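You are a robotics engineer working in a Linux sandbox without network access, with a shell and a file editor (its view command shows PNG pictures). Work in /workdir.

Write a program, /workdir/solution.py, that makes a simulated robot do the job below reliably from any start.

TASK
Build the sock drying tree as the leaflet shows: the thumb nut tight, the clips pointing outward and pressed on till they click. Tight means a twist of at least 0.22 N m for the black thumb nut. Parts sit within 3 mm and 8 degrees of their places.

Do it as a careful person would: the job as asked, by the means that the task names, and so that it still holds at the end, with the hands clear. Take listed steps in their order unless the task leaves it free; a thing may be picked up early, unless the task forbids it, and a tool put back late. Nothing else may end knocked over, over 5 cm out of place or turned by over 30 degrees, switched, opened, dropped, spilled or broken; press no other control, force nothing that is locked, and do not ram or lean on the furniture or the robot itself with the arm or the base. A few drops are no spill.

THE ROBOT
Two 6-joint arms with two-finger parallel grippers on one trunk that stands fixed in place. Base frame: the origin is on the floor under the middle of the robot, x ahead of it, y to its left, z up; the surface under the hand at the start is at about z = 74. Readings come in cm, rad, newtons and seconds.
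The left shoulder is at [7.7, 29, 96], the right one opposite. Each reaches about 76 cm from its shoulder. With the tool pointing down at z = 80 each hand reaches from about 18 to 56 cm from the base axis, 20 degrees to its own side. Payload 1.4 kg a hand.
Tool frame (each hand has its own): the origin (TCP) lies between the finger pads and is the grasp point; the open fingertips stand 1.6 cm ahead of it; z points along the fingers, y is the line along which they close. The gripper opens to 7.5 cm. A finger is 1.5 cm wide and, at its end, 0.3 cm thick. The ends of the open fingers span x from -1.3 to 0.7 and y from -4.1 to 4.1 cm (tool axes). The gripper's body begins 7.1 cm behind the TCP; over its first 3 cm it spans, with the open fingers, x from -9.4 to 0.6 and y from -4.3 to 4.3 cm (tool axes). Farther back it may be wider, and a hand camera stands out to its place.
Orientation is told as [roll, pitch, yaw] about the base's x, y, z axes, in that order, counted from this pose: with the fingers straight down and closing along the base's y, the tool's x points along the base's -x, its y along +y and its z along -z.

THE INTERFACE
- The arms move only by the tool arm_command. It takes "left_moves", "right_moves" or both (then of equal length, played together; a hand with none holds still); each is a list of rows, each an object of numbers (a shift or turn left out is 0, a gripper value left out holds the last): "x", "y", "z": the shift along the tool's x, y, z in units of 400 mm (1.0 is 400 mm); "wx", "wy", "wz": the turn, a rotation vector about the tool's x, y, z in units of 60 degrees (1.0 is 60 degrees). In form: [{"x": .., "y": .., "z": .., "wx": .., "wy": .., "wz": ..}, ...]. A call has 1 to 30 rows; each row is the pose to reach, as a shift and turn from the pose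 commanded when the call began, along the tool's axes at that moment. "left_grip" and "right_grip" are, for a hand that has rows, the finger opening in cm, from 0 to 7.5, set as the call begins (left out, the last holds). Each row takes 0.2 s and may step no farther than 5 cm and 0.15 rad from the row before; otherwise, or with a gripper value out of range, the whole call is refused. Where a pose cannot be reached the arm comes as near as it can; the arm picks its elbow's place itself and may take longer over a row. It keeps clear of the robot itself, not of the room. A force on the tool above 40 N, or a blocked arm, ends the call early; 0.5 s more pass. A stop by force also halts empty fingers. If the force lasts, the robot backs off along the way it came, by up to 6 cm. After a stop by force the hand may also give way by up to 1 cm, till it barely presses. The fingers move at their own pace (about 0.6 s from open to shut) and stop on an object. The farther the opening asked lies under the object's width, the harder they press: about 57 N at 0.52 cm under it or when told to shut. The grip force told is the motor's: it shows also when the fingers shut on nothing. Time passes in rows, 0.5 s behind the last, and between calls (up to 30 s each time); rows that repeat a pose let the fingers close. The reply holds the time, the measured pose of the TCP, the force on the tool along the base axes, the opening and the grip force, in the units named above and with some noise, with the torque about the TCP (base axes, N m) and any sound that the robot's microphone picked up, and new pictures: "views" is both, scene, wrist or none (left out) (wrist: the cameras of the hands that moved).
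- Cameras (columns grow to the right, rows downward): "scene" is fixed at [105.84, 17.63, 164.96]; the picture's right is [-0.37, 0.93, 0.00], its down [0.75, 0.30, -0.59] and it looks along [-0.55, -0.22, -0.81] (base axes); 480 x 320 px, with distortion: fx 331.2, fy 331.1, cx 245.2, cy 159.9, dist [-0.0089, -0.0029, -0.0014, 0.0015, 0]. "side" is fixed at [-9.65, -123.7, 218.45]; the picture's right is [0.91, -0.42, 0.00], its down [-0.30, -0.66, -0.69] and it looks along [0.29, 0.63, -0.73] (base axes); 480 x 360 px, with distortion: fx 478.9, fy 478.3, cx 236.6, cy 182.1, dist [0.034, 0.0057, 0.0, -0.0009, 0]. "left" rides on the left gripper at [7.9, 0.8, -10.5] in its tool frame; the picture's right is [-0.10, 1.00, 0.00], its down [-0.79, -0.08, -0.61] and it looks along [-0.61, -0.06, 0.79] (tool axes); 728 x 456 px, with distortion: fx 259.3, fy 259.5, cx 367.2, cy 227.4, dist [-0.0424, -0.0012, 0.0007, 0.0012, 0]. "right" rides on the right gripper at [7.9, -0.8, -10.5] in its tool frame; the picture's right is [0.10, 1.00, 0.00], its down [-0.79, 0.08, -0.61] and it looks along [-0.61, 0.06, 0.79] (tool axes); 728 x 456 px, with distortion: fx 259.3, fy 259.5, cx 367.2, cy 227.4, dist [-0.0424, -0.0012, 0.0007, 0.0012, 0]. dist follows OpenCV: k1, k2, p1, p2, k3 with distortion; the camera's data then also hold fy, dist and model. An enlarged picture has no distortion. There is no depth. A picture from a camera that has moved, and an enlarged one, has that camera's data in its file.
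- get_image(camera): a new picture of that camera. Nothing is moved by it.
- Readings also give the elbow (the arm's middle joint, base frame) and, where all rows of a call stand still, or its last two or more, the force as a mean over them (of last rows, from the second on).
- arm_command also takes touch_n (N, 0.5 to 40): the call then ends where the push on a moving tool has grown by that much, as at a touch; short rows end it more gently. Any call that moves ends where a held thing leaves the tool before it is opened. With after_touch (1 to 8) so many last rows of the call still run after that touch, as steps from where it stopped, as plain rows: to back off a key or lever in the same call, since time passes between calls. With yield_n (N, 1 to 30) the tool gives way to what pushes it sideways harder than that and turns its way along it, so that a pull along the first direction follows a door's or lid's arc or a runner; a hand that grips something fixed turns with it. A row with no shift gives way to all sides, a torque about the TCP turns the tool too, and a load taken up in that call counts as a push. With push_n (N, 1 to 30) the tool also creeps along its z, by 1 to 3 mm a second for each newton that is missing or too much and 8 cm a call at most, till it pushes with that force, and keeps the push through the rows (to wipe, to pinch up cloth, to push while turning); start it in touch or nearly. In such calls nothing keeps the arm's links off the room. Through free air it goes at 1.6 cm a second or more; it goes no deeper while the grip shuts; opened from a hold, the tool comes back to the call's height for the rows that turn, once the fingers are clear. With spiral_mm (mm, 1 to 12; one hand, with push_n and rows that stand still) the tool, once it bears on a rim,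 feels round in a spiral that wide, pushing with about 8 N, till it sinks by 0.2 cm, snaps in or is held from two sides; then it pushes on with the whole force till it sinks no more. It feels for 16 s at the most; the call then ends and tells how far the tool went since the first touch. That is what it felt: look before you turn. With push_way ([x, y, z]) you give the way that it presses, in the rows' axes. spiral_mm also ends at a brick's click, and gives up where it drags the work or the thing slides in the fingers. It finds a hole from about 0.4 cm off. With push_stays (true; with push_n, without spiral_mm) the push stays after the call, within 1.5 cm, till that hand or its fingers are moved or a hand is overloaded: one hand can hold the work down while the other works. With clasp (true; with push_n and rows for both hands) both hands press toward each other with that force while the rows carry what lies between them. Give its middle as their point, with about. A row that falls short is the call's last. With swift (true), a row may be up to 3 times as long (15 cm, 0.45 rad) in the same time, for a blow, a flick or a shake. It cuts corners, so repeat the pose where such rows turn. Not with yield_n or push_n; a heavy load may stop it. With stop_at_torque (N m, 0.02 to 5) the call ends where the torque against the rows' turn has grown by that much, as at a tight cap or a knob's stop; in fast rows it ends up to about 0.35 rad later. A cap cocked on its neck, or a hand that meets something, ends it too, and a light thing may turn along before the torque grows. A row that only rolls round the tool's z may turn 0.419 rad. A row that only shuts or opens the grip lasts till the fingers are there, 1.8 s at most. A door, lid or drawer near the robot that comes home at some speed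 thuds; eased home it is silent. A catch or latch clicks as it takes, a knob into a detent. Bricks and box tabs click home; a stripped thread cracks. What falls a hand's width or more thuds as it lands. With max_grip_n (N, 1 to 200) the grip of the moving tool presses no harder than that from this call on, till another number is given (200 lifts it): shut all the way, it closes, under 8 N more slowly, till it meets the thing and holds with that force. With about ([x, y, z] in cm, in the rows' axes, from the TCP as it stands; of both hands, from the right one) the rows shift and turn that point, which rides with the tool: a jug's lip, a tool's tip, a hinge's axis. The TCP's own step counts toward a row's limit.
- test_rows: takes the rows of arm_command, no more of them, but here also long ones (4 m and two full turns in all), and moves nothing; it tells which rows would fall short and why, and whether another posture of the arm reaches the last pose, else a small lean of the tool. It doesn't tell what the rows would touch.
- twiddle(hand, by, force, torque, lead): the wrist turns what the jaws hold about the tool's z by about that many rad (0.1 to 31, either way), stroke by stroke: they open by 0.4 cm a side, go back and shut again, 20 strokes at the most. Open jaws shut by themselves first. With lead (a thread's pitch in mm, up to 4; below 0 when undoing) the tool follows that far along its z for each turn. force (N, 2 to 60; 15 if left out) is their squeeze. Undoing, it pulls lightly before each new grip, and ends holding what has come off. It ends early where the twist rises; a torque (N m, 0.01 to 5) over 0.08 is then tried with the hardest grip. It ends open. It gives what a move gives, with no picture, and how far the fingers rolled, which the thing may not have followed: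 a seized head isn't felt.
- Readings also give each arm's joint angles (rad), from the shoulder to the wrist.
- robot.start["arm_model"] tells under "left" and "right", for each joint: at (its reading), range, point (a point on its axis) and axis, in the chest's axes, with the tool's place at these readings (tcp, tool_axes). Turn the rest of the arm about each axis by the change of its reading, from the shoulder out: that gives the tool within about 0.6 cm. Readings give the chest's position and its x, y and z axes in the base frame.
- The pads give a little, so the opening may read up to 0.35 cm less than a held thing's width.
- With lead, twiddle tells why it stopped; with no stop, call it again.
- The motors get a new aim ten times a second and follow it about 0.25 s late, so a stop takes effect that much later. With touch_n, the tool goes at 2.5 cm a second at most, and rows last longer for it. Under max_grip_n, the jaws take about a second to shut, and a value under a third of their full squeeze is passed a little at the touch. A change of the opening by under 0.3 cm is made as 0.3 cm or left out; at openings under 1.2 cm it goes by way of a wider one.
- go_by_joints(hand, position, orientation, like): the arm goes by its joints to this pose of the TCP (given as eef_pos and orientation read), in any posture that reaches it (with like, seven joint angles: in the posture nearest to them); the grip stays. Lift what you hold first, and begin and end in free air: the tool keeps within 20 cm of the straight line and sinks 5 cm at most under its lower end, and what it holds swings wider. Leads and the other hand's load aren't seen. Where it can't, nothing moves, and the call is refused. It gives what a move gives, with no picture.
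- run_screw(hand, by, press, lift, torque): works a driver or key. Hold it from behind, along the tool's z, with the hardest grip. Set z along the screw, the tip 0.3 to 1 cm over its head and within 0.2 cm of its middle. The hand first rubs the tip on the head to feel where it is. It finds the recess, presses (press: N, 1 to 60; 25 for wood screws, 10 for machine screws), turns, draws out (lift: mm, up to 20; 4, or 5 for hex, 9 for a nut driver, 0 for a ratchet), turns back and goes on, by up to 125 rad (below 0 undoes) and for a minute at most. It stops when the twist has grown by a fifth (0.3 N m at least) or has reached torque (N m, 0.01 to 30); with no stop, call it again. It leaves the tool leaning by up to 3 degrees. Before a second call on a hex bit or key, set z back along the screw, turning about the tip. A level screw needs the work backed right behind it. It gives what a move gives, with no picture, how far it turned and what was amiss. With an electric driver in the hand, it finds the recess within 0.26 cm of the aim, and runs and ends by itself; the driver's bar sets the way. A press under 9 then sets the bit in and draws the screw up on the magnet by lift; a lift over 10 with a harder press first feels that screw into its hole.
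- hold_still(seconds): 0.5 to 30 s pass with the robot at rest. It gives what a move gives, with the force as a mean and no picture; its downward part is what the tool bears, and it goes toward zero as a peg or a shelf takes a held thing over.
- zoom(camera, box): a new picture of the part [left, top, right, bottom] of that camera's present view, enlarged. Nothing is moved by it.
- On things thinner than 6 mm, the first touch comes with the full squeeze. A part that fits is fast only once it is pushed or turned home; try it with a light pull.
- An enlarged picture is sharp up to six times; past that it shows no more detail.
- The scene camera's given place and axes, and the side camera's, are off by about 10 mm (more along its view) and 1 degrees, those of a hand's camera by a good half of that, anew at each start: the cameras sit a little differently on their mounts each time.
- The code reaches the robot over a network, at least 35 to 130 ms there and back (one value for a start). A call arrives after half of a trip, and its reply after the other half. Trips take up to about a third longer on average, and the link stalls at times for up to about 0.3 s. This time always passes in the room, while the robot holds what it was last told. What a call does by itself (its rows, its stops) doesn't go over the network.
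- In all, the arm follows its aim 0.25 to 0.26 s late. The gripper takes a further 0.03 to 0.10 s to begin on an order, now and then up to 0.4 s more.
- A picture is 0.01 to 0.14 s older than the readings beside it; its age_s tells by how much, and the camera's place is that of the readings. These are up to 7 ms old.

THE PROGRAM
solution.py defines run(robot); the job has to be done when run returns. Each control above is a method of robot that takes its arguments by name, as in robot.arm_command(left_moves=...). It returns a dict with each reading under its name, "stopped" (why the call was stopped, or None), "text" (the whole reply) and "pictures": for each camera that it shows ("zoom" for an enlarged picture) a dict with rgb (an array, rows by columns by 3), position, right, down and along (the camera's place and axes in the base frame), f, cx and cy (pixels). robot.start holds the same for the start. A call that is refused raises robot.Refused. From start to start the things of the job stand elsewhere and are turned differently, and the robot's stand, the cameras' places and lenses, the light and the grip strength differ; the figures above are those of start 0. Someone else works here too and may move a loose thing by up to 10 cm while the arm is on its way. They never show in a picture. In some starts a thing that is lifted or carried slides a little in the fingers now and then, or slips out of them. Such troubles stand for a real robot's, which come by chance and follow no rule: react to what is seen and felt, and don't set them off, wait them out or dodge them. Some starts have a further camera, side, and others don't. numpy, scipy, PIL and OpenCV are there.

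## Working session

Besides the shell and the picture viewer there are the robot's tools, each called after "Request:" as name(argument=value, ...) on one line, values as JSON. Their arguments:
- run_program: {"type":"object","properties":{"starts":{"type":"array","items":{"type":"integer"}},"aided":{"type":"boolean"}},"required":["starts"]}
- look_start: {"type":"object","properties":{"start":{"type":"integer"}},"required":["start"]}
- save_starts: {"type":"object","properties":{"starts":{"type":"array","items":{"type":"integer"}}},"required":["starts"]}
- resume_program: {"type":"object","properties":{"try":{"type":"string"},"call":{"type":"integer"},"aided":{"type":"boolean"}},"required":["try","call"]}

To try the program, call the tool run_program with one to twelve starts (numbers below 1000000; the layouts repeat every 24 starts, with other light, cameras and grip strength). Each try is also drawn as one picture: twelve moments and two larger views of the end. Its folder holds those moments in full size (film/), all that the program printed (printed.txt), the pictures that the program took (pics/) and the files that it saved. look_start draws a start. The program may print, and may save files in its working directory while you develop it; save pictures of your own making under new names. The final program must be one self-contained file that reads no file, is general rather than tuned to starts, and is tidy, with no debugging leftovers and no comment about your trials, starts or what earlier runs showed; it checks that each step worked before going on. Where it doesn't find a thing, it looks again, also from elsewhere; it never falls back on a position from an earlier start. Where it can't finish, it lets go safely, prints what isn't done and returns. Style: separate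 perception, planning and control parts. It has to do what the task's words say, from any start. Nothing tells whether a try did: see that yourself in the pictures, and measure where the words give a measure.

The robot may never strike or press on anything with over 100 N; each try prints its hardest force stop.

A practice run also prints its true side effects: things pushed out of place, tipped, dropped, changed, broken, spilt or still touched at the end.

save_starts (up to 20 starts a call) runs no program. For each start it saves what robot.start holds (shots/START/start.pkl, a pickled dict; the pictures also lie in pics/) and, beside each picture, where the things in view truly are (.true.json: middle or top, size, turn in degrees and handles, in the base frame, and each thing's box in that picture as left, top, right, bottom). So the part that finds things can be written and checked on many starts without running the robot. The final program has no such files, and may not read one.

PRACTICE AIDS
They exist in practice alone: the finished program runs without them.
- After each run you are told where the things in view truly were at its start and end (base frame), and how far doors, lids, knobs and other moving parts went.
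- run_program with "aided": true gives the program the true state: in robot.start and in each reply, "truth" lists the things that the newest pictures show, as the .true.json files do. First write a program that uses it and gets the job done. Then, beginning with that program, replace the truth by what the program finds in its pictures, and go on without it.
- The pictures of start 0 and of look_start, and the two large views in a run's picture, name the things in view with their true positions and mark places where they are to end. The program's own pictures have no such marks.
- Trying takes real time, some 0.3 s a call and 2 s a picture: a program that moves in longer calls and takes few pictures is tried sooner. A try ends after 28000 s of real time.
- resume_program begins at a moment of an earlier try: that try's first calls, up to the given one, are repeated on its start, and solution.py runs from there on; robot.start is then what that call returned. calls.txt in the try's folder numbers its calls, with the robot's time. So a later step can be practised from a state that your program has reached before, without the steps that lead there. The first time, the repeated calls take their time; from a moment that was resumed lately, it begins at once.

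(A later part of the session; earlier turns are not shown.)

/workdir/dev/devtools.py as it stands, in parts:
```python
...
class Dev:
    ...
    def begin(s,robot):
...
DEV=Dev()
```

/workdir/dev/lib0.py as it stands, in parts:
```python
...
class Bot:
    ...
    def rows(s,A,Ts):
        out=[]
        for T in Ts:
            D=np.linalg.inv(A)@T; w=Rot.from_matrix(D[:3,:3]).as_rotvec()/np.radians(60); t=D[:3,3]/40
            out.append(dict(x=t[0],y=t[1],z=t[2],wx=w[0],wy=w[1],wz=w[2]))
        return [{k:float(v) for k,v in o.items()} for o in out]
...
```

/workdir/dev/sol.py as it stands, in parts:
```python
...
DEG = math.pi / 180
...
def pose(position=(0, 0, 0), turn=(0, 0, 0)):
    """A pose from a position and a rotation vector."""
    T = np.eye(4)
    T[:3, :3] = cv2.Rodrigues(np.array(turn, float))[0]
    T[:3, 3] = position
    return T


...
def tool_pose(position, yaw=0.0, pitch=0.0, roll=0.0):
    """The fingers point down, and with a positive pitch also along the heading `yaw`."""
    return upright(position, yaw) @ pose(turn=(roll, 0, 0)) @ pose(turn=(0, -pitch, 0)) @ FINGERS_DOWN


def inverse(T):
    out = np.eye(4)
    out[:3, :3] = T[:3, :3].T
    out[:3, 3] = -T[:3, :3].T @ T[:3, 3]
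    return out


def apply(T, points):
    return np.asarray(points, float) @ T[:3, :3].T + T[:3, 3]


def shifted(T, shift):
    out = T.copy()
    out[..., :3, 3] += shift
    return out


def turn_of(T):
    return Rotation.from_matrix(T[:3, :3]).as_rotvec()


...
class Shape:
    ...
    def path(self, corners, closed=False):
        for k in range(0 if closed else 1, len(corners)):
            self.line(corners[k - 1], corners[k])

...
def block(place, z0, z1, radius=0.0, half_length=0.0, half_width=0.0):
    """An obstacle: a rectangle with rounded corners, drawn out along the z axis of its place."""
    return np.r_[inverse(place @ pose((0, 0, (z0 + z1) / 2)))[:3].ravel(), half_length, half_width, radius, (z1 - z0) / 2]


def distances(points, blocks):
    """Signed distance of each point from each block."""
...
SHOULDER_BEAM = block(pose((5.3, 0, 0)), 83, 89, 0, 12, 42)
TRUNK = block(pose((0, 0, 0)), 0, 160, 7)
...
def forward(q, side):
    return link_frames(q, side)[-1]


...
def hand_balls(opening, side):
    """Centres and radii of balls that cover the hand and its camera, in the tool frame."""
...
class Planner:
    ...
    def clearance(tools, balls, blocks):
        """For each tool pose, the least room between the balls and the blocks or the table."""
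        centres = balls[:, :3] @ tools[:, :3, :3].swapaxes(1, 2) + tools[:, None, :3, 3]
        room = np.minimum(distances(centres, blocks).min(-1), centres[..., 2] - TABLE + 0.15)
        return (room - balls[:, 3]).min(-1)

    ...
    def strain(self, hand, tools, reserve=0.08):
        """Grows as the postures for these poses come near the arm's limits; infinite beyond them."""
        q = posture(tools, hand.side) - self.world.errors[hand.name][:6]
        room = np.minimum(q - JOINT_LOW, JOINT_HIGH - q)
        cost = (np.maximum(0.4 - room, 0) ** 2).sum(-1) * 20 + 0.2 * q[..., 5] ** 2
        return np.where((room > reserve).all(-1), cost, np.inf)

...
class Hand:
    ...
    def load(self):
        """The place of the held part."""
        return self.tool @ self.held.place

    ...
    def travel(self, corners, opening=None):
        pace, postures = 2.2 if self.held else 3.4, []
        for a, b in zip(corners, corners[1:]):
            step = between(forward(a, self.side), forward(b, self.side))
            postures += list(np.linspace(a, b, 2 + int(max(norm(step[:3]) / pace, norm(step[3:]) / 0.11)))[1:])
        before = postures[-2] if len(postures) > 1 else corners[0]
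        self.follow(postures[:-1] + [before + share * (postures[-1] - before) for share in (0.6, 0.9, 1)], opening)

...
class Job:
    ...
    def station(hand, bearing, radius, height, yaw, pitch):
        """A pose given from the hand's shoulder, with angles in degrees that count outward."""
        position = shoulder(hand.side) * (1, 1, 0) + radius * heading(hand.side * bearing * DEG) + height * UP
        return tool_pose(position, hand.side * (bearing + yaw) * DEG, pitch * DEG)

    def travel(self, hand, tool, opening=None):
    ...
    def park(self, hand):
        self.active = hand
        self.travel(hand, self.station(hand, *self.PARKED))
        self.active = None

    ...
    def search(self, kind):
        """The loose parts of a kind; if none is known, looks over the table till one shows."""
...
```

View /workdir/v.png

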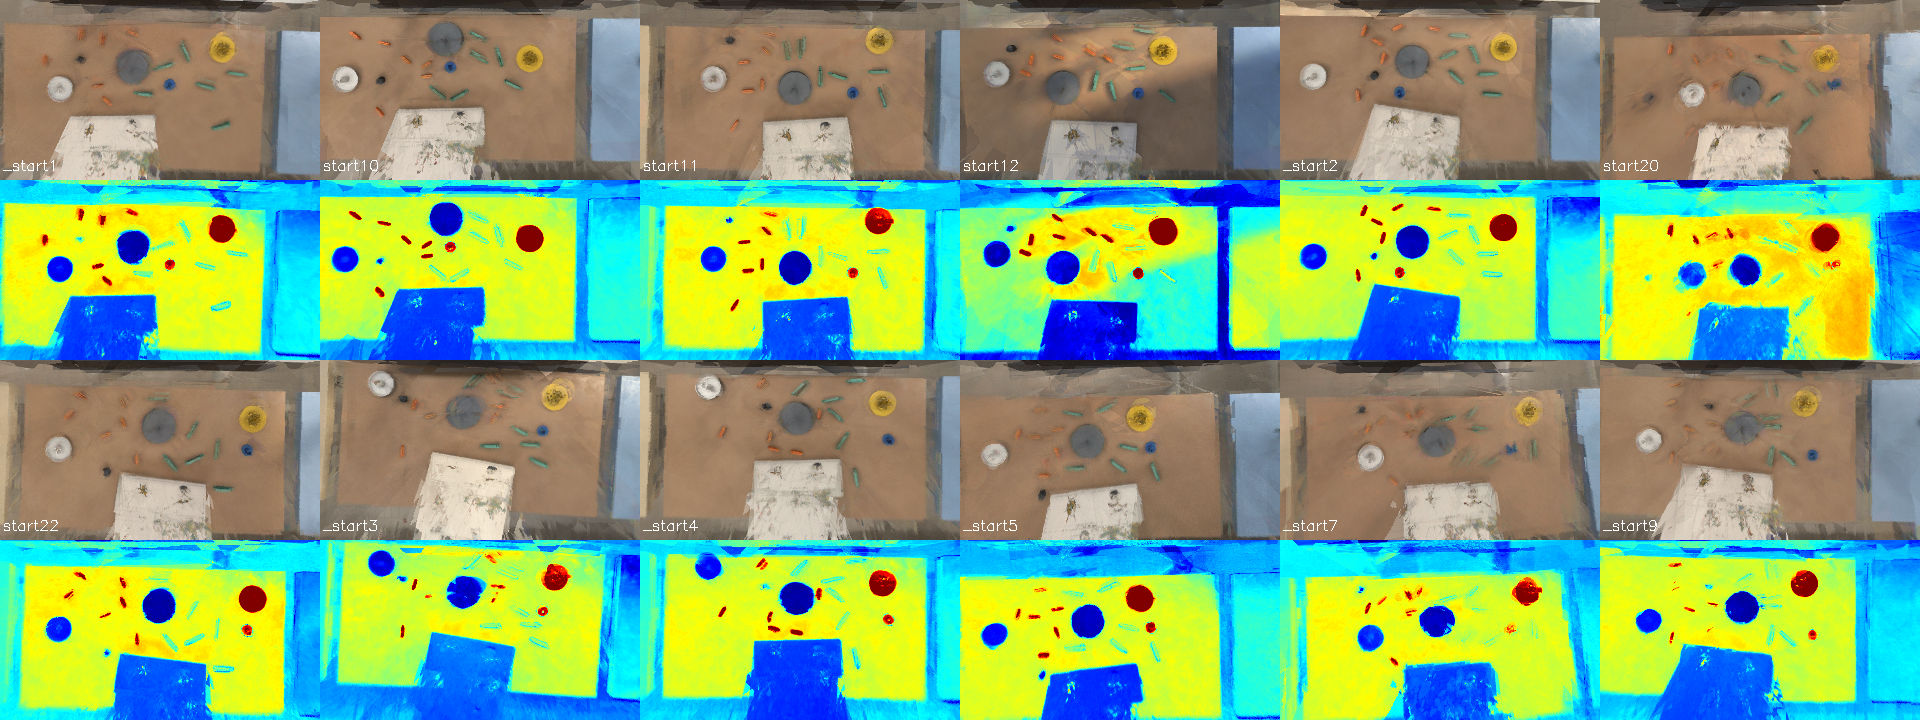

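```bash
cd /workdir && cat build.py; head -30 dev/exp.py; cat dev/fake.py | head -90; cp -r src src_ctx5
```

```text
#!/usr/bin/env python3
import sys,glob,re
final='final' in sys.argv
text=''.join(open(f).read() for f in sorted(glob.glob('/workdir/src/*.py')))
if final:
    text=''.join(l for l in text.splitlines(True) if not l.rstrip().endswith('# dev'))
else:
    text=text.replace('import itertools\n','import itertools\nimport sys; sys.path.insert(0,"/workdir/dev")\nfrom devtools import DEV; DEV.G=globals()\n',1)
open('/workdir/solution.py','w').write(text)
if not final: open('/workdir/dev/sol.py','w').write(text)
compile(text,'solution.py','exec')
gate=seat.gates[0]
self.pass_gate(hand,seat,gate)
hand.ease(self.over(hand,seat,0.55),force=-1.5*UP); self.align_sight(hand,seat,0)
def at(q6,z):
    best=None
    for yaw in np.arange(0,360,2)*DEG:
        T=upright((*seat.place[:2,3],z),yaw)@hold
        q=posture(T,hand.side)
        if np.isfinite(q).all() and (best is None or abs(q[5]-q6)<best[0]): best=(abs(q[5]-q6),yaw)
    return best[1]
hold=inverse(hand.held.place)
def arc(y0,y1,z,pace=0.12):
    return [hand.readings_for(upright((*seat.place[:2,3],z),y)@hold) for y in np.linspace(y0,y1,2+int(abs(y1-y0)/pace))[1:]]
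z=hand.load[2,3]
hi=at(1.7,z); lo=at(-1.7,z); lo=hi+(lo-hi)%(2*math.pi)
def now(): return hi+wrap(yaw_of(hand.tool@inverse(hold))-hi-2)+2
held=hand.held
for stroke in range(14):
    stopped=False
    try:
        hand.follow(arc(now(),hi,hand.load[2,3],0.125),force=-1.5*UP,stop_at_torque=0.15)
    except Trouble as e:
        DEV.log('stop',e,now(),hand.torque,hand.force,hand.q); stopped=True
    if stopped:
        for k in range(3):
            r=hand._call(hand.robot.hold_still,seconds=0.5); DEV.log('still',now(),hand.torque,hand.force)
        DEV.log(r['text'])
        hand.aim=hand.q+hand.bias
        hand.held=None; hand.grip(5.5); DEV.log('opened',now(),hand.torque,hand.force)
        hand.aim=hand.q+hand.bias
#!/usr/bin/env python3
# ideal robot, for the planner only. usage: fake.py layout|checkpoint.pkl ...
import sys,json,pickle,glob,time,io; sys.path.insert(0,'/workdir/dev')
from sol import *
import sol
NAMES={'drying tree stand':STAND,'drip collar':DRIP,'yellow hub':HUB,'green arm':ARM,'blue clamp collar':CLAMP,'orange sock clip':CLIP}
def layout(job,s,rng):
    T={}
    for f in glob.glob(f'/workdir/shots/{s}/pics/*.true.json'):
        for t in json.load(open(f))['things']: T[tuple(t['centre'])]=t
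    w=job.world
    for c,t in T.items():
        k=NAMES[t['name']]; w.add(k,upright((*c[:2],TABLE),t['yaw']*DEG)@pose((-{ARM:4.3,CLIP:2.2}.get(k,0),0,0)),(0,0,0),(0,0,0))
    tm=TableMap.__new__(TableMap); tm.leaflet=None; top=np.zeros(tm.SIZE,np.uint8); top[10:-1,14:276]=1
    tm.inland=cv2.distanceTransform(top,cv2.DIST_L2,5)*.5; w.table=tm
    pts=np.vstack([apply(t.place,t.kind.probes) for t in w.things]); st=w.loose(STAND)[0].middle
    y=st[1]+rng.uniform(-8,8); yaw=rng.uniform(-25,25)*DEG
    for x in np.arange(60,85):
        tm.leaflet=upright((x,y,TABLE),yaw)
        if distances(pts,leaflet_blocks(tm.leaflet)).min()>3: break
    while True:
        p=np.array([rng.uniform(25,62),rng.uniform(-50,5),TABLE])
        if distances(p[None]+.5*UP,job.planner.obstacles(job.hands[0])).min()>5: break
    w.add(NUT,upright(p),(0,0,0),(0,0,0))
def fake(arg,verbose):
    rng=np.random.default_rng(abs(hash(arg))%1000 if not arg.isdigit() else int(arg))
    class R:
        start=pickle.load(open(f'/workdir/shots/{int(arg)%24 if arg.isdigit() else 0}/start.pkl','rb')); Refused=KeyError
    job=Job(R); DEV.cfg={}; DEV.checkpoint=lambda j:None; DEV.world=lambda j:None; DEV.troubles=0; ev=[]
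    DEV.note=lambda *a: (ev.append(a), print(*a) if verbose and a[1] not in('offset','gripped','confirm','turn','slide','press','nut') else 0) if a[0]=='##' else None
    if arg.isdigit(): layout(job,int(arg)%24,rng)
    else: DEV.restore(job,pickle.load(open(arg,'rb')))
    def follow(s,postures,opening=None,**k):
        P=np.array(postures)
        if ((P<JOINT_LOW-.02)|(P>JOINT_HIGH+.02)).any(): DEV.log('LIMIT',P[-1])
        s.q=postures[-1]; s.heard='snap'; s.torque=np.array([0,0,.6])
        if opening is not None: s.opening=s.width=opening
    def grip(s,o): s.opening=o; s.width=o or s.next_width
    Hand.follow=follow; Hand.grip=grip; Hand.reset_aim=lambda s:None
    for h in job.hands: h.q=h.readings_for(job.station(h,*job.PARKED))
    g=job.close_on
    def grasp(pick): pick.hand.next_width=pick.grasp.width; g(pick)
    job.close_on=grasp
    t0=job.tighten
    def tighten():
        for h in job.hands: h.next_width=3.3
        t0()
    job.tighten=tighten
    for n in 'sight sight_held sight_fingers glance'.split(): setattr(job.eyes,n,lambda *a,**k:True)
    job.eyes.hex_scores=lambda *a,y=rng.integers(60): (np.arange(60)==y)*1.
    exec(open('/workdir/dev/fake_extra.py').read(),globals(),locals())
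    job.MOST_TROUBLES=4; t=time.process_time(); out=io.StringIO()
    import contextlib
    try:
        with contextlib.redirect_stdout(sys.stdout if verbose else out): job.build()
    except Trouble as e: ev.append(('##','TROUBLE','fatal '+str(e)))
    print(arg,'mounted',sum(t.mounted for t in job.world.things),'picks',sum(e[1]=='grasp' for e in ev),'staged',[e[2][:4] for e in ev if e[1]=='put down'],'maxcost %.1f'%max([e[6] for e in ev if e[1]=='grasp']+[0]),'cpu %.0f'%(time.process_time()-t),sorted({str(e[1:]) for e in ev if e[1] in('TROUBLE','LIMIT')})[:3],flush=True)
if __name__=='__main__':
    for a in sys.argv[1:]:
        if a!='-v': fake(a,'-v' in sys.argv)
```

```bash
cd /workdir && cat > solution.py <<'E'
import sys,pickle; sys.path.insert(0,'/workdir/dev')
from sol import *
def run(robot):
    robot=DEV.begin(robot); job=Job(robot); rng=np.random.default_rng(1); out=[]
    for h in job.hands: job.park(h)
    h=job.hands[1]
    job.travel(h,job.station(h,0,26,98,0,10))
    while len(out)<450:
        p=np.array([rng.uniform(12,34),rng.uniform(-62,22),rng.choice([rng.uniform(75.5,80),rng.uniform(80,95)],p=[.7,.3])])
        T=tool_pose(p,rng.uniform(-math.pi,math.pi),rng.uniform(-20,45)*DEG)
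        if not np.isfinite(job.planner.strain(h,T[None])[0]): continue
        op=7.5
        room=job.planner.clearance(T[None],hand_balls(3.0,h.side),[SHOULDER_BEAM,TRUNK])[0]
        b=hand_balls(3.0,h.side); room=(distances(apply(T,b[:,:3]),[SHOULDER_BEAM,TRUNK]).min(-1)-b[:,3]).min()
        if not -1<room<4: continue
        S=inverse(forward(h.aim,h.side)); rows=[]
        for X in (shifted(T,(6,0,max(0,96-p[2]))),shifted(T,(6,0,0)),T):
            M=S@X; rows.append(dict(zip(("x","y","z","wx","wy","wz"),np.r_[M[:3,3]/40,turn_of(M)/(60*DEG)].tolist())))
        try: r=robot.test_rows(right_moves=rows)['text']
        except robot.Refused as e: r='REFUSED '+str(e)
        out.append((T,room,r))
    pickle.dump(out,open('probe.pkl','wb'))
E
echo ok
```

```text
ok
```

Request:
run_program(starts=[0])

```text
start 0: the program ran to its end; ended at 36 s after 453 calls; force stops 0; side effects: none; picture: runs/025_start0/film.png
truly, at the start (base frame, cm): drying tree stand middle [45.0, -7.0, 83.1], turned -90.0 degrees; drip collar middle [51.2, -53.8, 75.5], turned -176.0 degrees; yellow hub middle [39.9, 33.2, 76.1], turned -117.0 degrees; green arm middle [30.8, -4.1, 74.7], turned 66.0 degrees; green arm middle [41.1, 4.9, 74.7], turned 12.0 degrees; green arm middle [52.6, 18.7, 74.7], turned -106.0 degrees; green arm middle [67.5, 37.4, 74.7], turned -11.0 degrees; green arm middle [30.8, 13.9, 74.7], turned -54.0 degrees; green arm middle [63.2, 15.4, 74.7], turned 98.0 degrees; blue clamp collar middle [59.6, 29.8, 75.2], turned 164.0 degrees; orange sock clip middle [34.7, -23.9, 74.6], turned -8.0 degrees; orange sock clip middle [54.8, 8.5, 74.6], turned 67.0 degrees; orange sock clip middle [49.5, -24.5, 74.6], turned 10.0 degrees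; orange sock clip middle [56.0, -18.6, 74.6], turned -17.0 degrees; orange sock clip middle [62.3, -43.8, 74.6], turned -9.0 degrees; orange sock clip middle [63.1, -15.4, 74.6], turned 75.0 degrees
truly, at the end (base frame, cm): drying tree stand middle [45.0, -7.0, 83.1], turned -90.0 degrees; drip collar middle [51.2, -53.8, 75.5], turned -176.0 degrees; yellow hub middle [39.9, 33.2, 76.1], turned -117.0 degrees; green arm middle [30.8, -4.1, 74.7], turned 66.0 degrees; green arm middle [41.1, 4.9, 74.7], turned 12.0 degrees; green arm middle [52.6, 18.7, 74.7], turned -106.0 degrees; green arm middle [67.5, 37.4, 74.7], turned -11.0 degrees; green arm middle [30.8, 13.9, 74.7], turned -54.0 degrees; green arm middle [63.2, 15.4, 74.7], turned 98.0 degrees; blue clamp collar middle [59.6, 29.8, 75.2], turned 164.0 degrees; orange sock clip middle [34.7, -23.9, 74.6], turned -8.0 degrees; orange sock clip middle [54.8, 8.5, 74.6], turned 67.0 degrees; orange sock clip middle [49.5, -24.5, 74.6], turned 10.0 degrees; orange sock clip middle [56.0, -18.6, 74.6], turned -17.0 degrees; orange sock clip middle [62.3, -43.8, 74.6], turned -9.0 degrees; orange sock clip middle [63.1, -15.4, 74.6], turned 75.0 degrees
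```

```bash
cd /workdir && cat > /tmp/c.py <<'E'
import sys,pickle,re,collections; sys.path.insert(0,'/workdir/dev')
from sol import *
O=pickle.load(open('runs/025_start0/probe.pkl','rb'))
for o in O[:6]: print(round(o[1],2),o[2][:330])
C=collections.Counter()
for T,room,r in O: C[int(room*2+2)/2-1,'body' in r,'row 3' in r]+=1
print(sorted(C.items()))
E
python3 /tmp/c.py
```

```text
3.83 every row is in reach
2.56 every row is in reach
-0.26 every row is in reach
1.92 every row is in reach
1.32 right hand would fall short: row 1, 2 (row 1: joint 4 at its end (1 is at the shoulder); short by 8.0 cm and 0.349 rad; another posture of the arm reaches the last pose)
2.73 every row is in reach
[((-1.0, False, False), 33), ((-1.0, True, False), 3), ((-1.0, True, True), 19), ((-0.5, False, False), 40), ((-0.5, True, False), 2), ((-0.5, True, True), 16), ((0.0, False, False), 42), ((0.0, True, True), 7), ((0.5, False, False), 32), ((0.5, True, True), 5), ((1.0, False, False), 26), ((1.0, True, False), 2), ((1.0, True, True), 4), ((1.5, False, False), 46), ((1.5, True, False), 1), ((1.5, True, True), 3), ((2.0, False, False), 42), ((2.0, True, False), 1), ((2.0, True, True), 1), ((2.5, False, False), 48), ((2.5, True, True), 1), ((3.0, False, False), 27), ((3.0, True, True), 2), ((3.5, False, False), 47)]
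```

```bash
cd /workdir && cat > /tmp/c.py <<'E'
import sys,pickle,re,collections; sys.path.insert(0,'/workdir/dev')
from sol import *
O=pickle.load(open('runs/025_start0/probe.pkl','rb'))
b=hand_balls(3.0,-1)
for T,room,r in sorted(O,key=lambda o:-o[1]):
    if 'body' in r and room>-0.3:
        c=apply(T,b[:,:3]); d=distances(c,[SHOULDER_BEAM,TRUNK])-b[:,3:]; i,j=np.unravel_index(d.argmin(),d.shape)
        print('%.1f'%room,T[:3,3],'ball',b[i],c[i],j,r[27:150])
E
python3 /tmp/c.py
```

```text
3.4 [ 16.04 -24.99  94.06] ball [0.62 1.8  1.62 0.  ] [ 14.3  -25.73  92.41] 0 : row 3 (row 3: the arm would meet the robot's body; short by 0.7 cm and 0.0 rad; no clear posture reaches the last pose fr
3.0 [ 14.67 -20.93  93.72] ball [0.62 1.8  1.62 0.  ] [ 15.6  -19.32  92.04] 0 : row 3 (row 3: the arm would meet the robot's body; short by 0.7 cm and 0.0 rad; no clear posture reaches the last pose fr
2.9 [ 25.7  -33.21  89.34] ball [  8.5  -0.8 -11.3   2.2] [ 13.86 -27.09  94.13] 0 : row 3 (row 3: the arm would meet the robot's body; short by 0.4 cm and 0.0 rad; no clear posture reaches the last pose fr
2.4 [ 12.85 -30.29  93.15] ball [-0.55  1.8   1.62  0.  ] [ 13.69 -28.7   91.44] 0 : row 3 (row 3: the arm would meet the robot's body; short by 1.9 cm and 0.0 rad; no clear posture reaches the last pose fr
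2.4 [ 13.56 -32.68  93.13] ball [0.62 1.8  1.62 0.  ] [ 14.25 -30.98  91.43] 0 : row 1, 2, 3 (row 1: the arm would meet the robot's body; short by 3.2 cm and 0.105 rad; no clear posture reaches the last
1.9 [ 19.24 -32.49  90.97] ball [ 0.62 -1.95  0.7   0.  ] [ 18.91 -34.41  90.04] 0 : row 1, 2, 3 (row 1: the arm would meet the robot's body; short by 1.0 cm and 0.07 rad; no clear posture reaches the last 
1.9 [ 18.02 -45.67  83.81] ball [ 0.62 -1.8   1.62  0.  ] [ 17.09 -43.78  82.47] 0 : row 3 (row 3: the arm would meet the robot's body; short by 2.5 cm and 0.0 rad; no clear posture reaches the last pose fr
1.8 [ 14.23 -38.73  92.49] ball [0.62 1.8  1.62 0.  ] [ 14.33 -36.9   90.79] 0 : row 3 (row 3: the arm would meet the robot's body; short by 2.1 cm and 0.0 rad; no clear posture reaches the last pose fr
1.7 [ 25.53 -31.43  86.94] ball [  8.5  -0.8 -11.3   2.2] [ 12.83 -29.59  92.92] 0 : row 3 (row 3: the arm would meet the robot's body; short by 1.5 cm and 0.0 rad; no clear posture reaches the last pose fr
1.4 [ 18.88 -48.16  79.37] ball [-0.6 -3.2 -8.4  1.8] [ 17.43 -45.23  87.76] 0 : row 3 (row 3: the arm would meet the robot's body; short by 4.4 cm and 0.0 rad; no clear posture reaches the last pose fr
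1.4 [ 21.65 -22.23  87.78] ball [  8.5  -0.8 -11.3   2.2] [  8.61 -24.93  92.6 ] 0 : row 3 (row 3: the arm would meet the robot's body; short by 4.1 cm and 0.0 rad; no clear posture reaches the last pose fr
1.2 [ 13.05 -56.78  76.23] ball [  8.5  -0.8 -11.3   2.2] [  8.97 -45.39  83.59] 0 : row 2, 3 (row 2: the arm would meet the robot's body; short by 2.1 cm and 0.0 rad; no clear posture reaches the last pose
1.2 [ 12.35 -48.09  79.19] ball [-0.6 -3.2 -8.4  1.8] [ 11.6  -44.98  87.61] 0 : row 2, 3 (row 2: the arm would meet the robot's body; short by 3.8 cm and 0.0 rad; no clear posture reaches the last pose
1.2 [ 20.74 -26.07  87.69] ball [ 0.62  2.56 -1.8   0.  ] [ 18.47 -24.29  89.06] 0 : row 3 (row 3: the arm would meet the robot's body; short by 4.4 cm and 0.0 rad; no clear posture reaches the last pose fr
1.0 [ 21.89 -45.69  76.39] ball [-3.1 -3.2 -8.4  1.8] [ 19.83 -43.24  85.34] 0 : row 3 (row 3: the arm would meet the robot's body; short by 1.2 cm and 0.0 rad; no clear posture reaches the last pose fr
0.9 [ 15.27 -49.01  75.95] ball [-5.6  3.2 -8.4  1.8] [ 17.76 -44.65  85.27] 0 : row 3 (row 3: the arm would meet the robot's body; short by 4.0 cm and 0.0 rad; no clear posture reaches the last pose fr
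0.7 [ 15.24 -47.89  77.51] ball [-0.6  3.2 -8.4  1.8] [ 16.57 -44.51  85.75] 0 : row 3 (row 3: the arm would meet the robot's body; short by 2.1 cm and 0.0 rad; no clear posture reaches the last pose fr
0.7 [ 21.79 -45.01  78.18] ball [-0.6 -3.2 -8.4  1.8] [ 18.69 -44.09  86.59] 0 : row 3 (row 3: the arm would meet the robot's body; short by 0.6 cm and 0.0 rad; no clear posture reaches the last pose fr
0.6 [ 19.53 -47.6   78.25] ball [-3.1 -3.2 -8.4  1.8] [ 19.18 -43.55  86.85] 0 : row 3 (row 3: the arm would meet the robot's body; short by 1.3 cm and 0.0 rad; no clear posture reaches the last pose fr
0.6 [ 18.73 -47.51  78.03] ball [-3.1  3.2 -8.4  1.8] [ 16.64 -44.42  86.77] 0 : row 3 (row 3: the arm would meet the robot's body; short by 1.9 cm and 0.0 rad; no clear posture reaches the last pose fr
0.5 [ 18.71 -47.35  77.6 ] ball [-0.6 -3.2 -8.4  1.8] [ 18.19 -44.09  85.98] 0 : row 3 (row 3: the arm would meet the robot's body; short by 4.3 cm and 0.0 rad; no clear posture reaches the last pose fr
0.4 [ 20.95 -45.34  82.33] ball [-0.6 -3.2 -8.4  1.8] [ 18.47 -42.95  90.65] 0 : row 3 (row 3: the arm would meet the robot's body; short by 3.5 cm and 0.0 rad; no clear posture reaches the last pose fr
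0.3 [ 17.5  -49.19  79.34] ball [-5.6  3.2 -8.4  1.8] [ 19.3  -42.51  87.36] 0 : row 3 (row 3: the arm would meet the robot's body; short by 2.0 cm and 0.0 rad; no clear posture reaches the last pose fr
0.2 [ 20.56 -45.63  76.83] ball [-0.6  3.2 -8.4  1.8] [ 17.81 -43.9   85.24] 0 : row 3 (row 3: the arm would meet the robot's body; short by 1.5 cm and 0.0 rad; no clear posture reaches the last pose fr
0.1 [ 19.72 -34.68  86.03] ball [ 0.62 -2.56 -1.8   0.  ] [ 17.44 -35.86  87.92] 0 : row 3 (row 3: the arm would meet the robot's body; short by 0.6 cm and 0.0 rad; no clear posture reaches the last pose fr
0.1 [ 16.63 -51.23  76.13] ball [-8.1  3.2 -8.4  1.8] [ 19.04 -42.68  84.35] 0 : row 3 (row 3: the arm would meet the robot's body; short by 1.6 cm and 0.0 rad; no clear posture reaches the last pose fr
0.1 [21.36 -3.7  76.32] ball [-8.1  3.2 -8.4  1.8] [19.17 -6.03 87.98] 0 : row 3 (row 3: the arm would meet the robot's body; short by 1.0 cm and 0.0 rad; no clear posture reaches the last pose fr
-0.0 [ 22.12 -15.35  80.45] ball [-0.6  3.2 -8.4  1.8] [ 19.09 -14.1   88.85] 0 : row 3 (row 3: the arm would meet the robot's body; short by 0.5 cm and 0.0 rad; no clear posture reaches the last pose fr
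-0.0 [22.23  5.62 79.83] ball [-7.01  4.03 -5.7   0.  ] [17.28  6.37 88.36] 0 : row 3 (row 3: the arm would meet the robot's body; short by 0.4 cm and 0.0 rad; no clear posture reaches the last pose fr
-0.0 [ 16.89 -45.97  76.48] ball [-0.6 -3.2 -8.4  1.8] [ 13.36 -43.75  84.47] 0 : row 2, 3 (row 2: the arm would meet the robot's body; short by 7.8 cm and 0.0 rad; no clear posture reaches the last pose
-0.1 [ 20.09 -40.86  86.54] ball [ 0.62 -3.1  -3.1   0.  ] [ 17.22 -38.28  88.72] 0 : row 3 (row 3: the arm would meet the robot's body; short by 0.5 cm and 0.0 rad; no clear posture reaches the last pose fr
-0.1 [20.76 -9.85 84.01] ball [-0.86  3.65 -4.4   0.  ] [ 17.22 -11.16  88.38] 0 : row 3 (row 3: the arm would meet the robot's body; short by 0.4 cm and 0.0 rad; no clear posture reaches the last pose fr
-0.1 [ 21.55 -15.28  80.59] ball [-0.6  3.2 -8.4  1.8] [ 18.95 -11.7   88.44] 0 : row 3 (row 3: the arm would meet the robot's body; short by 0.7 cm and 0.0 rad; no clear posture reaches the last pose fr
-0.2 [ 20.27 -45.35  79.93] ball [-5.6  3.2 -8.4  1.8] [ 18.68 -42.09  89.88] 0 : row 3 (row 3: the arm would meet the robot's body; short by 2.4 cm and 0.0 rad; no clear posture reaches the last pose fr
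-0.2 [ 22.21 -30.37  76.7 ] ball [ -4.4   0.  -21.    9.5] [ 22.63 -22.41  96.62] 0 : row 3 (row 3: the arm would meet the robot's body; short by 0.5 cm and 0.0 rad; no clear posture reaches the last pose fr
-0.2 [ 22.3  -24.96  78.26] ball [-0.6  3.2 -8.4  1.8] [ 18.89 -29.54  85.22] 0 : row 3 (row 3: the arm would meet the robot's body; short by 0.6 cm and 0.0 rad; no clear posture reaches the last pose fr
-0.2 [ 12.   -28.52  90.44] ball [-0.55  1.8   1.62  0.  ] [ 13.84 -28.35  88.78] 0 : row 2, 3 (row 2: the arm would meet the robot's body; short by 3.0 cm and 0.0 rad; no clear posture reaches the last pose
-0.3 [ 24.63 -40.43  79.41] ball [  2.8  -0.5 -12.2   1.5] [ 16.43 -43.24  88.45] 0 : row 3 (row 3: the arm would meet the robot's body; short by 3.6 cm and 0.0 rad; no clear posture reaches the last pose fr
-0.3 [ 22.7  -39.47  77.46] ball [-5.6 -3.2 -8.4  1.8] [ 18.31 -43.11  86.39] 0 : row 3 (row 3: the arm would meet the robot's body; short by 1.3 cm and 0.0 rad; no clear posture reaches the last pose fr
```

```bash
cd /workdir && cat > /tmp/c.py <<'E'
import sys,pickle,re,collections; sys.path.insert(0,'/workdir/dev')
from sol import *
O=pickle.load(open('runs/025_start0/probe.pkl','rb'))
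b=hand_balls(3.0,-1)
O=[o for o in O if 'in reach' in o[2] or re.search(r"row 3 \(row 3: the arm would meet|row 2, 3 \(row 2: the arm would meet",o[2])]
bad=np.array(['body' in o[2] for o in O]); C=np.array([apply(o[0],b[:,:3]) for o in O])
def room(blocks): return (distances(C,blocks).min(-1)-b[:,3]).min(-1)
res=[]
for front in (17.3,17.8):
 for r in (7,8,9,10):
  for top in (93,96,100):
   for yend in (45,46,47,48):
    for xe in (17.3,18.3,19.3,20.3):
     for y0 in (36,40):
      B=[block(pose((front-12,0,0)),83,89,0,12,42),TRUNK,block(pose((6,-30,0)),89,top,r),block(pose((xe-12,-(yend+y0)/2,0)),83,90,0,12,(yend-y0)/2)]
      R=room(B); res.append((((R>0.3)&bad).sum()*12+((R<0.3)&~bad).sum(),((R>0.3)&bad).sum(),((R<0.3)&~bad).sum(),front,r,top,yend,xe,y0))
print(len(O),bad.sum(),((room([SHOULDER_BEAM,TRUNK])<0.3)&~bad).sum())
for x in sorted(res)[:8]: print([float(v) for v in x])
E
python3 /tmp/c.py
```

```text
393 65 86
[108.0, 0.0, 108.0, 17.3, 7.0, 100.0, 45.0, 17.3, 40.0]
[111.0, 0.0, 111.0, 17.3, 7.0, 100.0, 45.0, 17.3, 36.0]
[111.0, 0.0, 111.0, 17.3, 9.0, 96.0, 45.0, 17.3, 40.0]
[112.0, 0.0, 112.0, 17.3, 8.0, 100.0, 45.0, 17.3, 40.0]
[114.0, 0.0, 114.0, 17.3, 7.0, 100.0, 46.0, 17.3, 40.0]
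[114.0, 0.0, 114.0, 17.3, 9.0, 96.0, 45.0, 17.3, 36.0]
[115.0, 0.0, 115.0, 17.3, 8.0, 100.0, 45.0, 17.3, 36.0]
[117.0, 0.0, 117.0, 17.3, 7.0, 100.0, 46.0, 17.3, 36.0]
```

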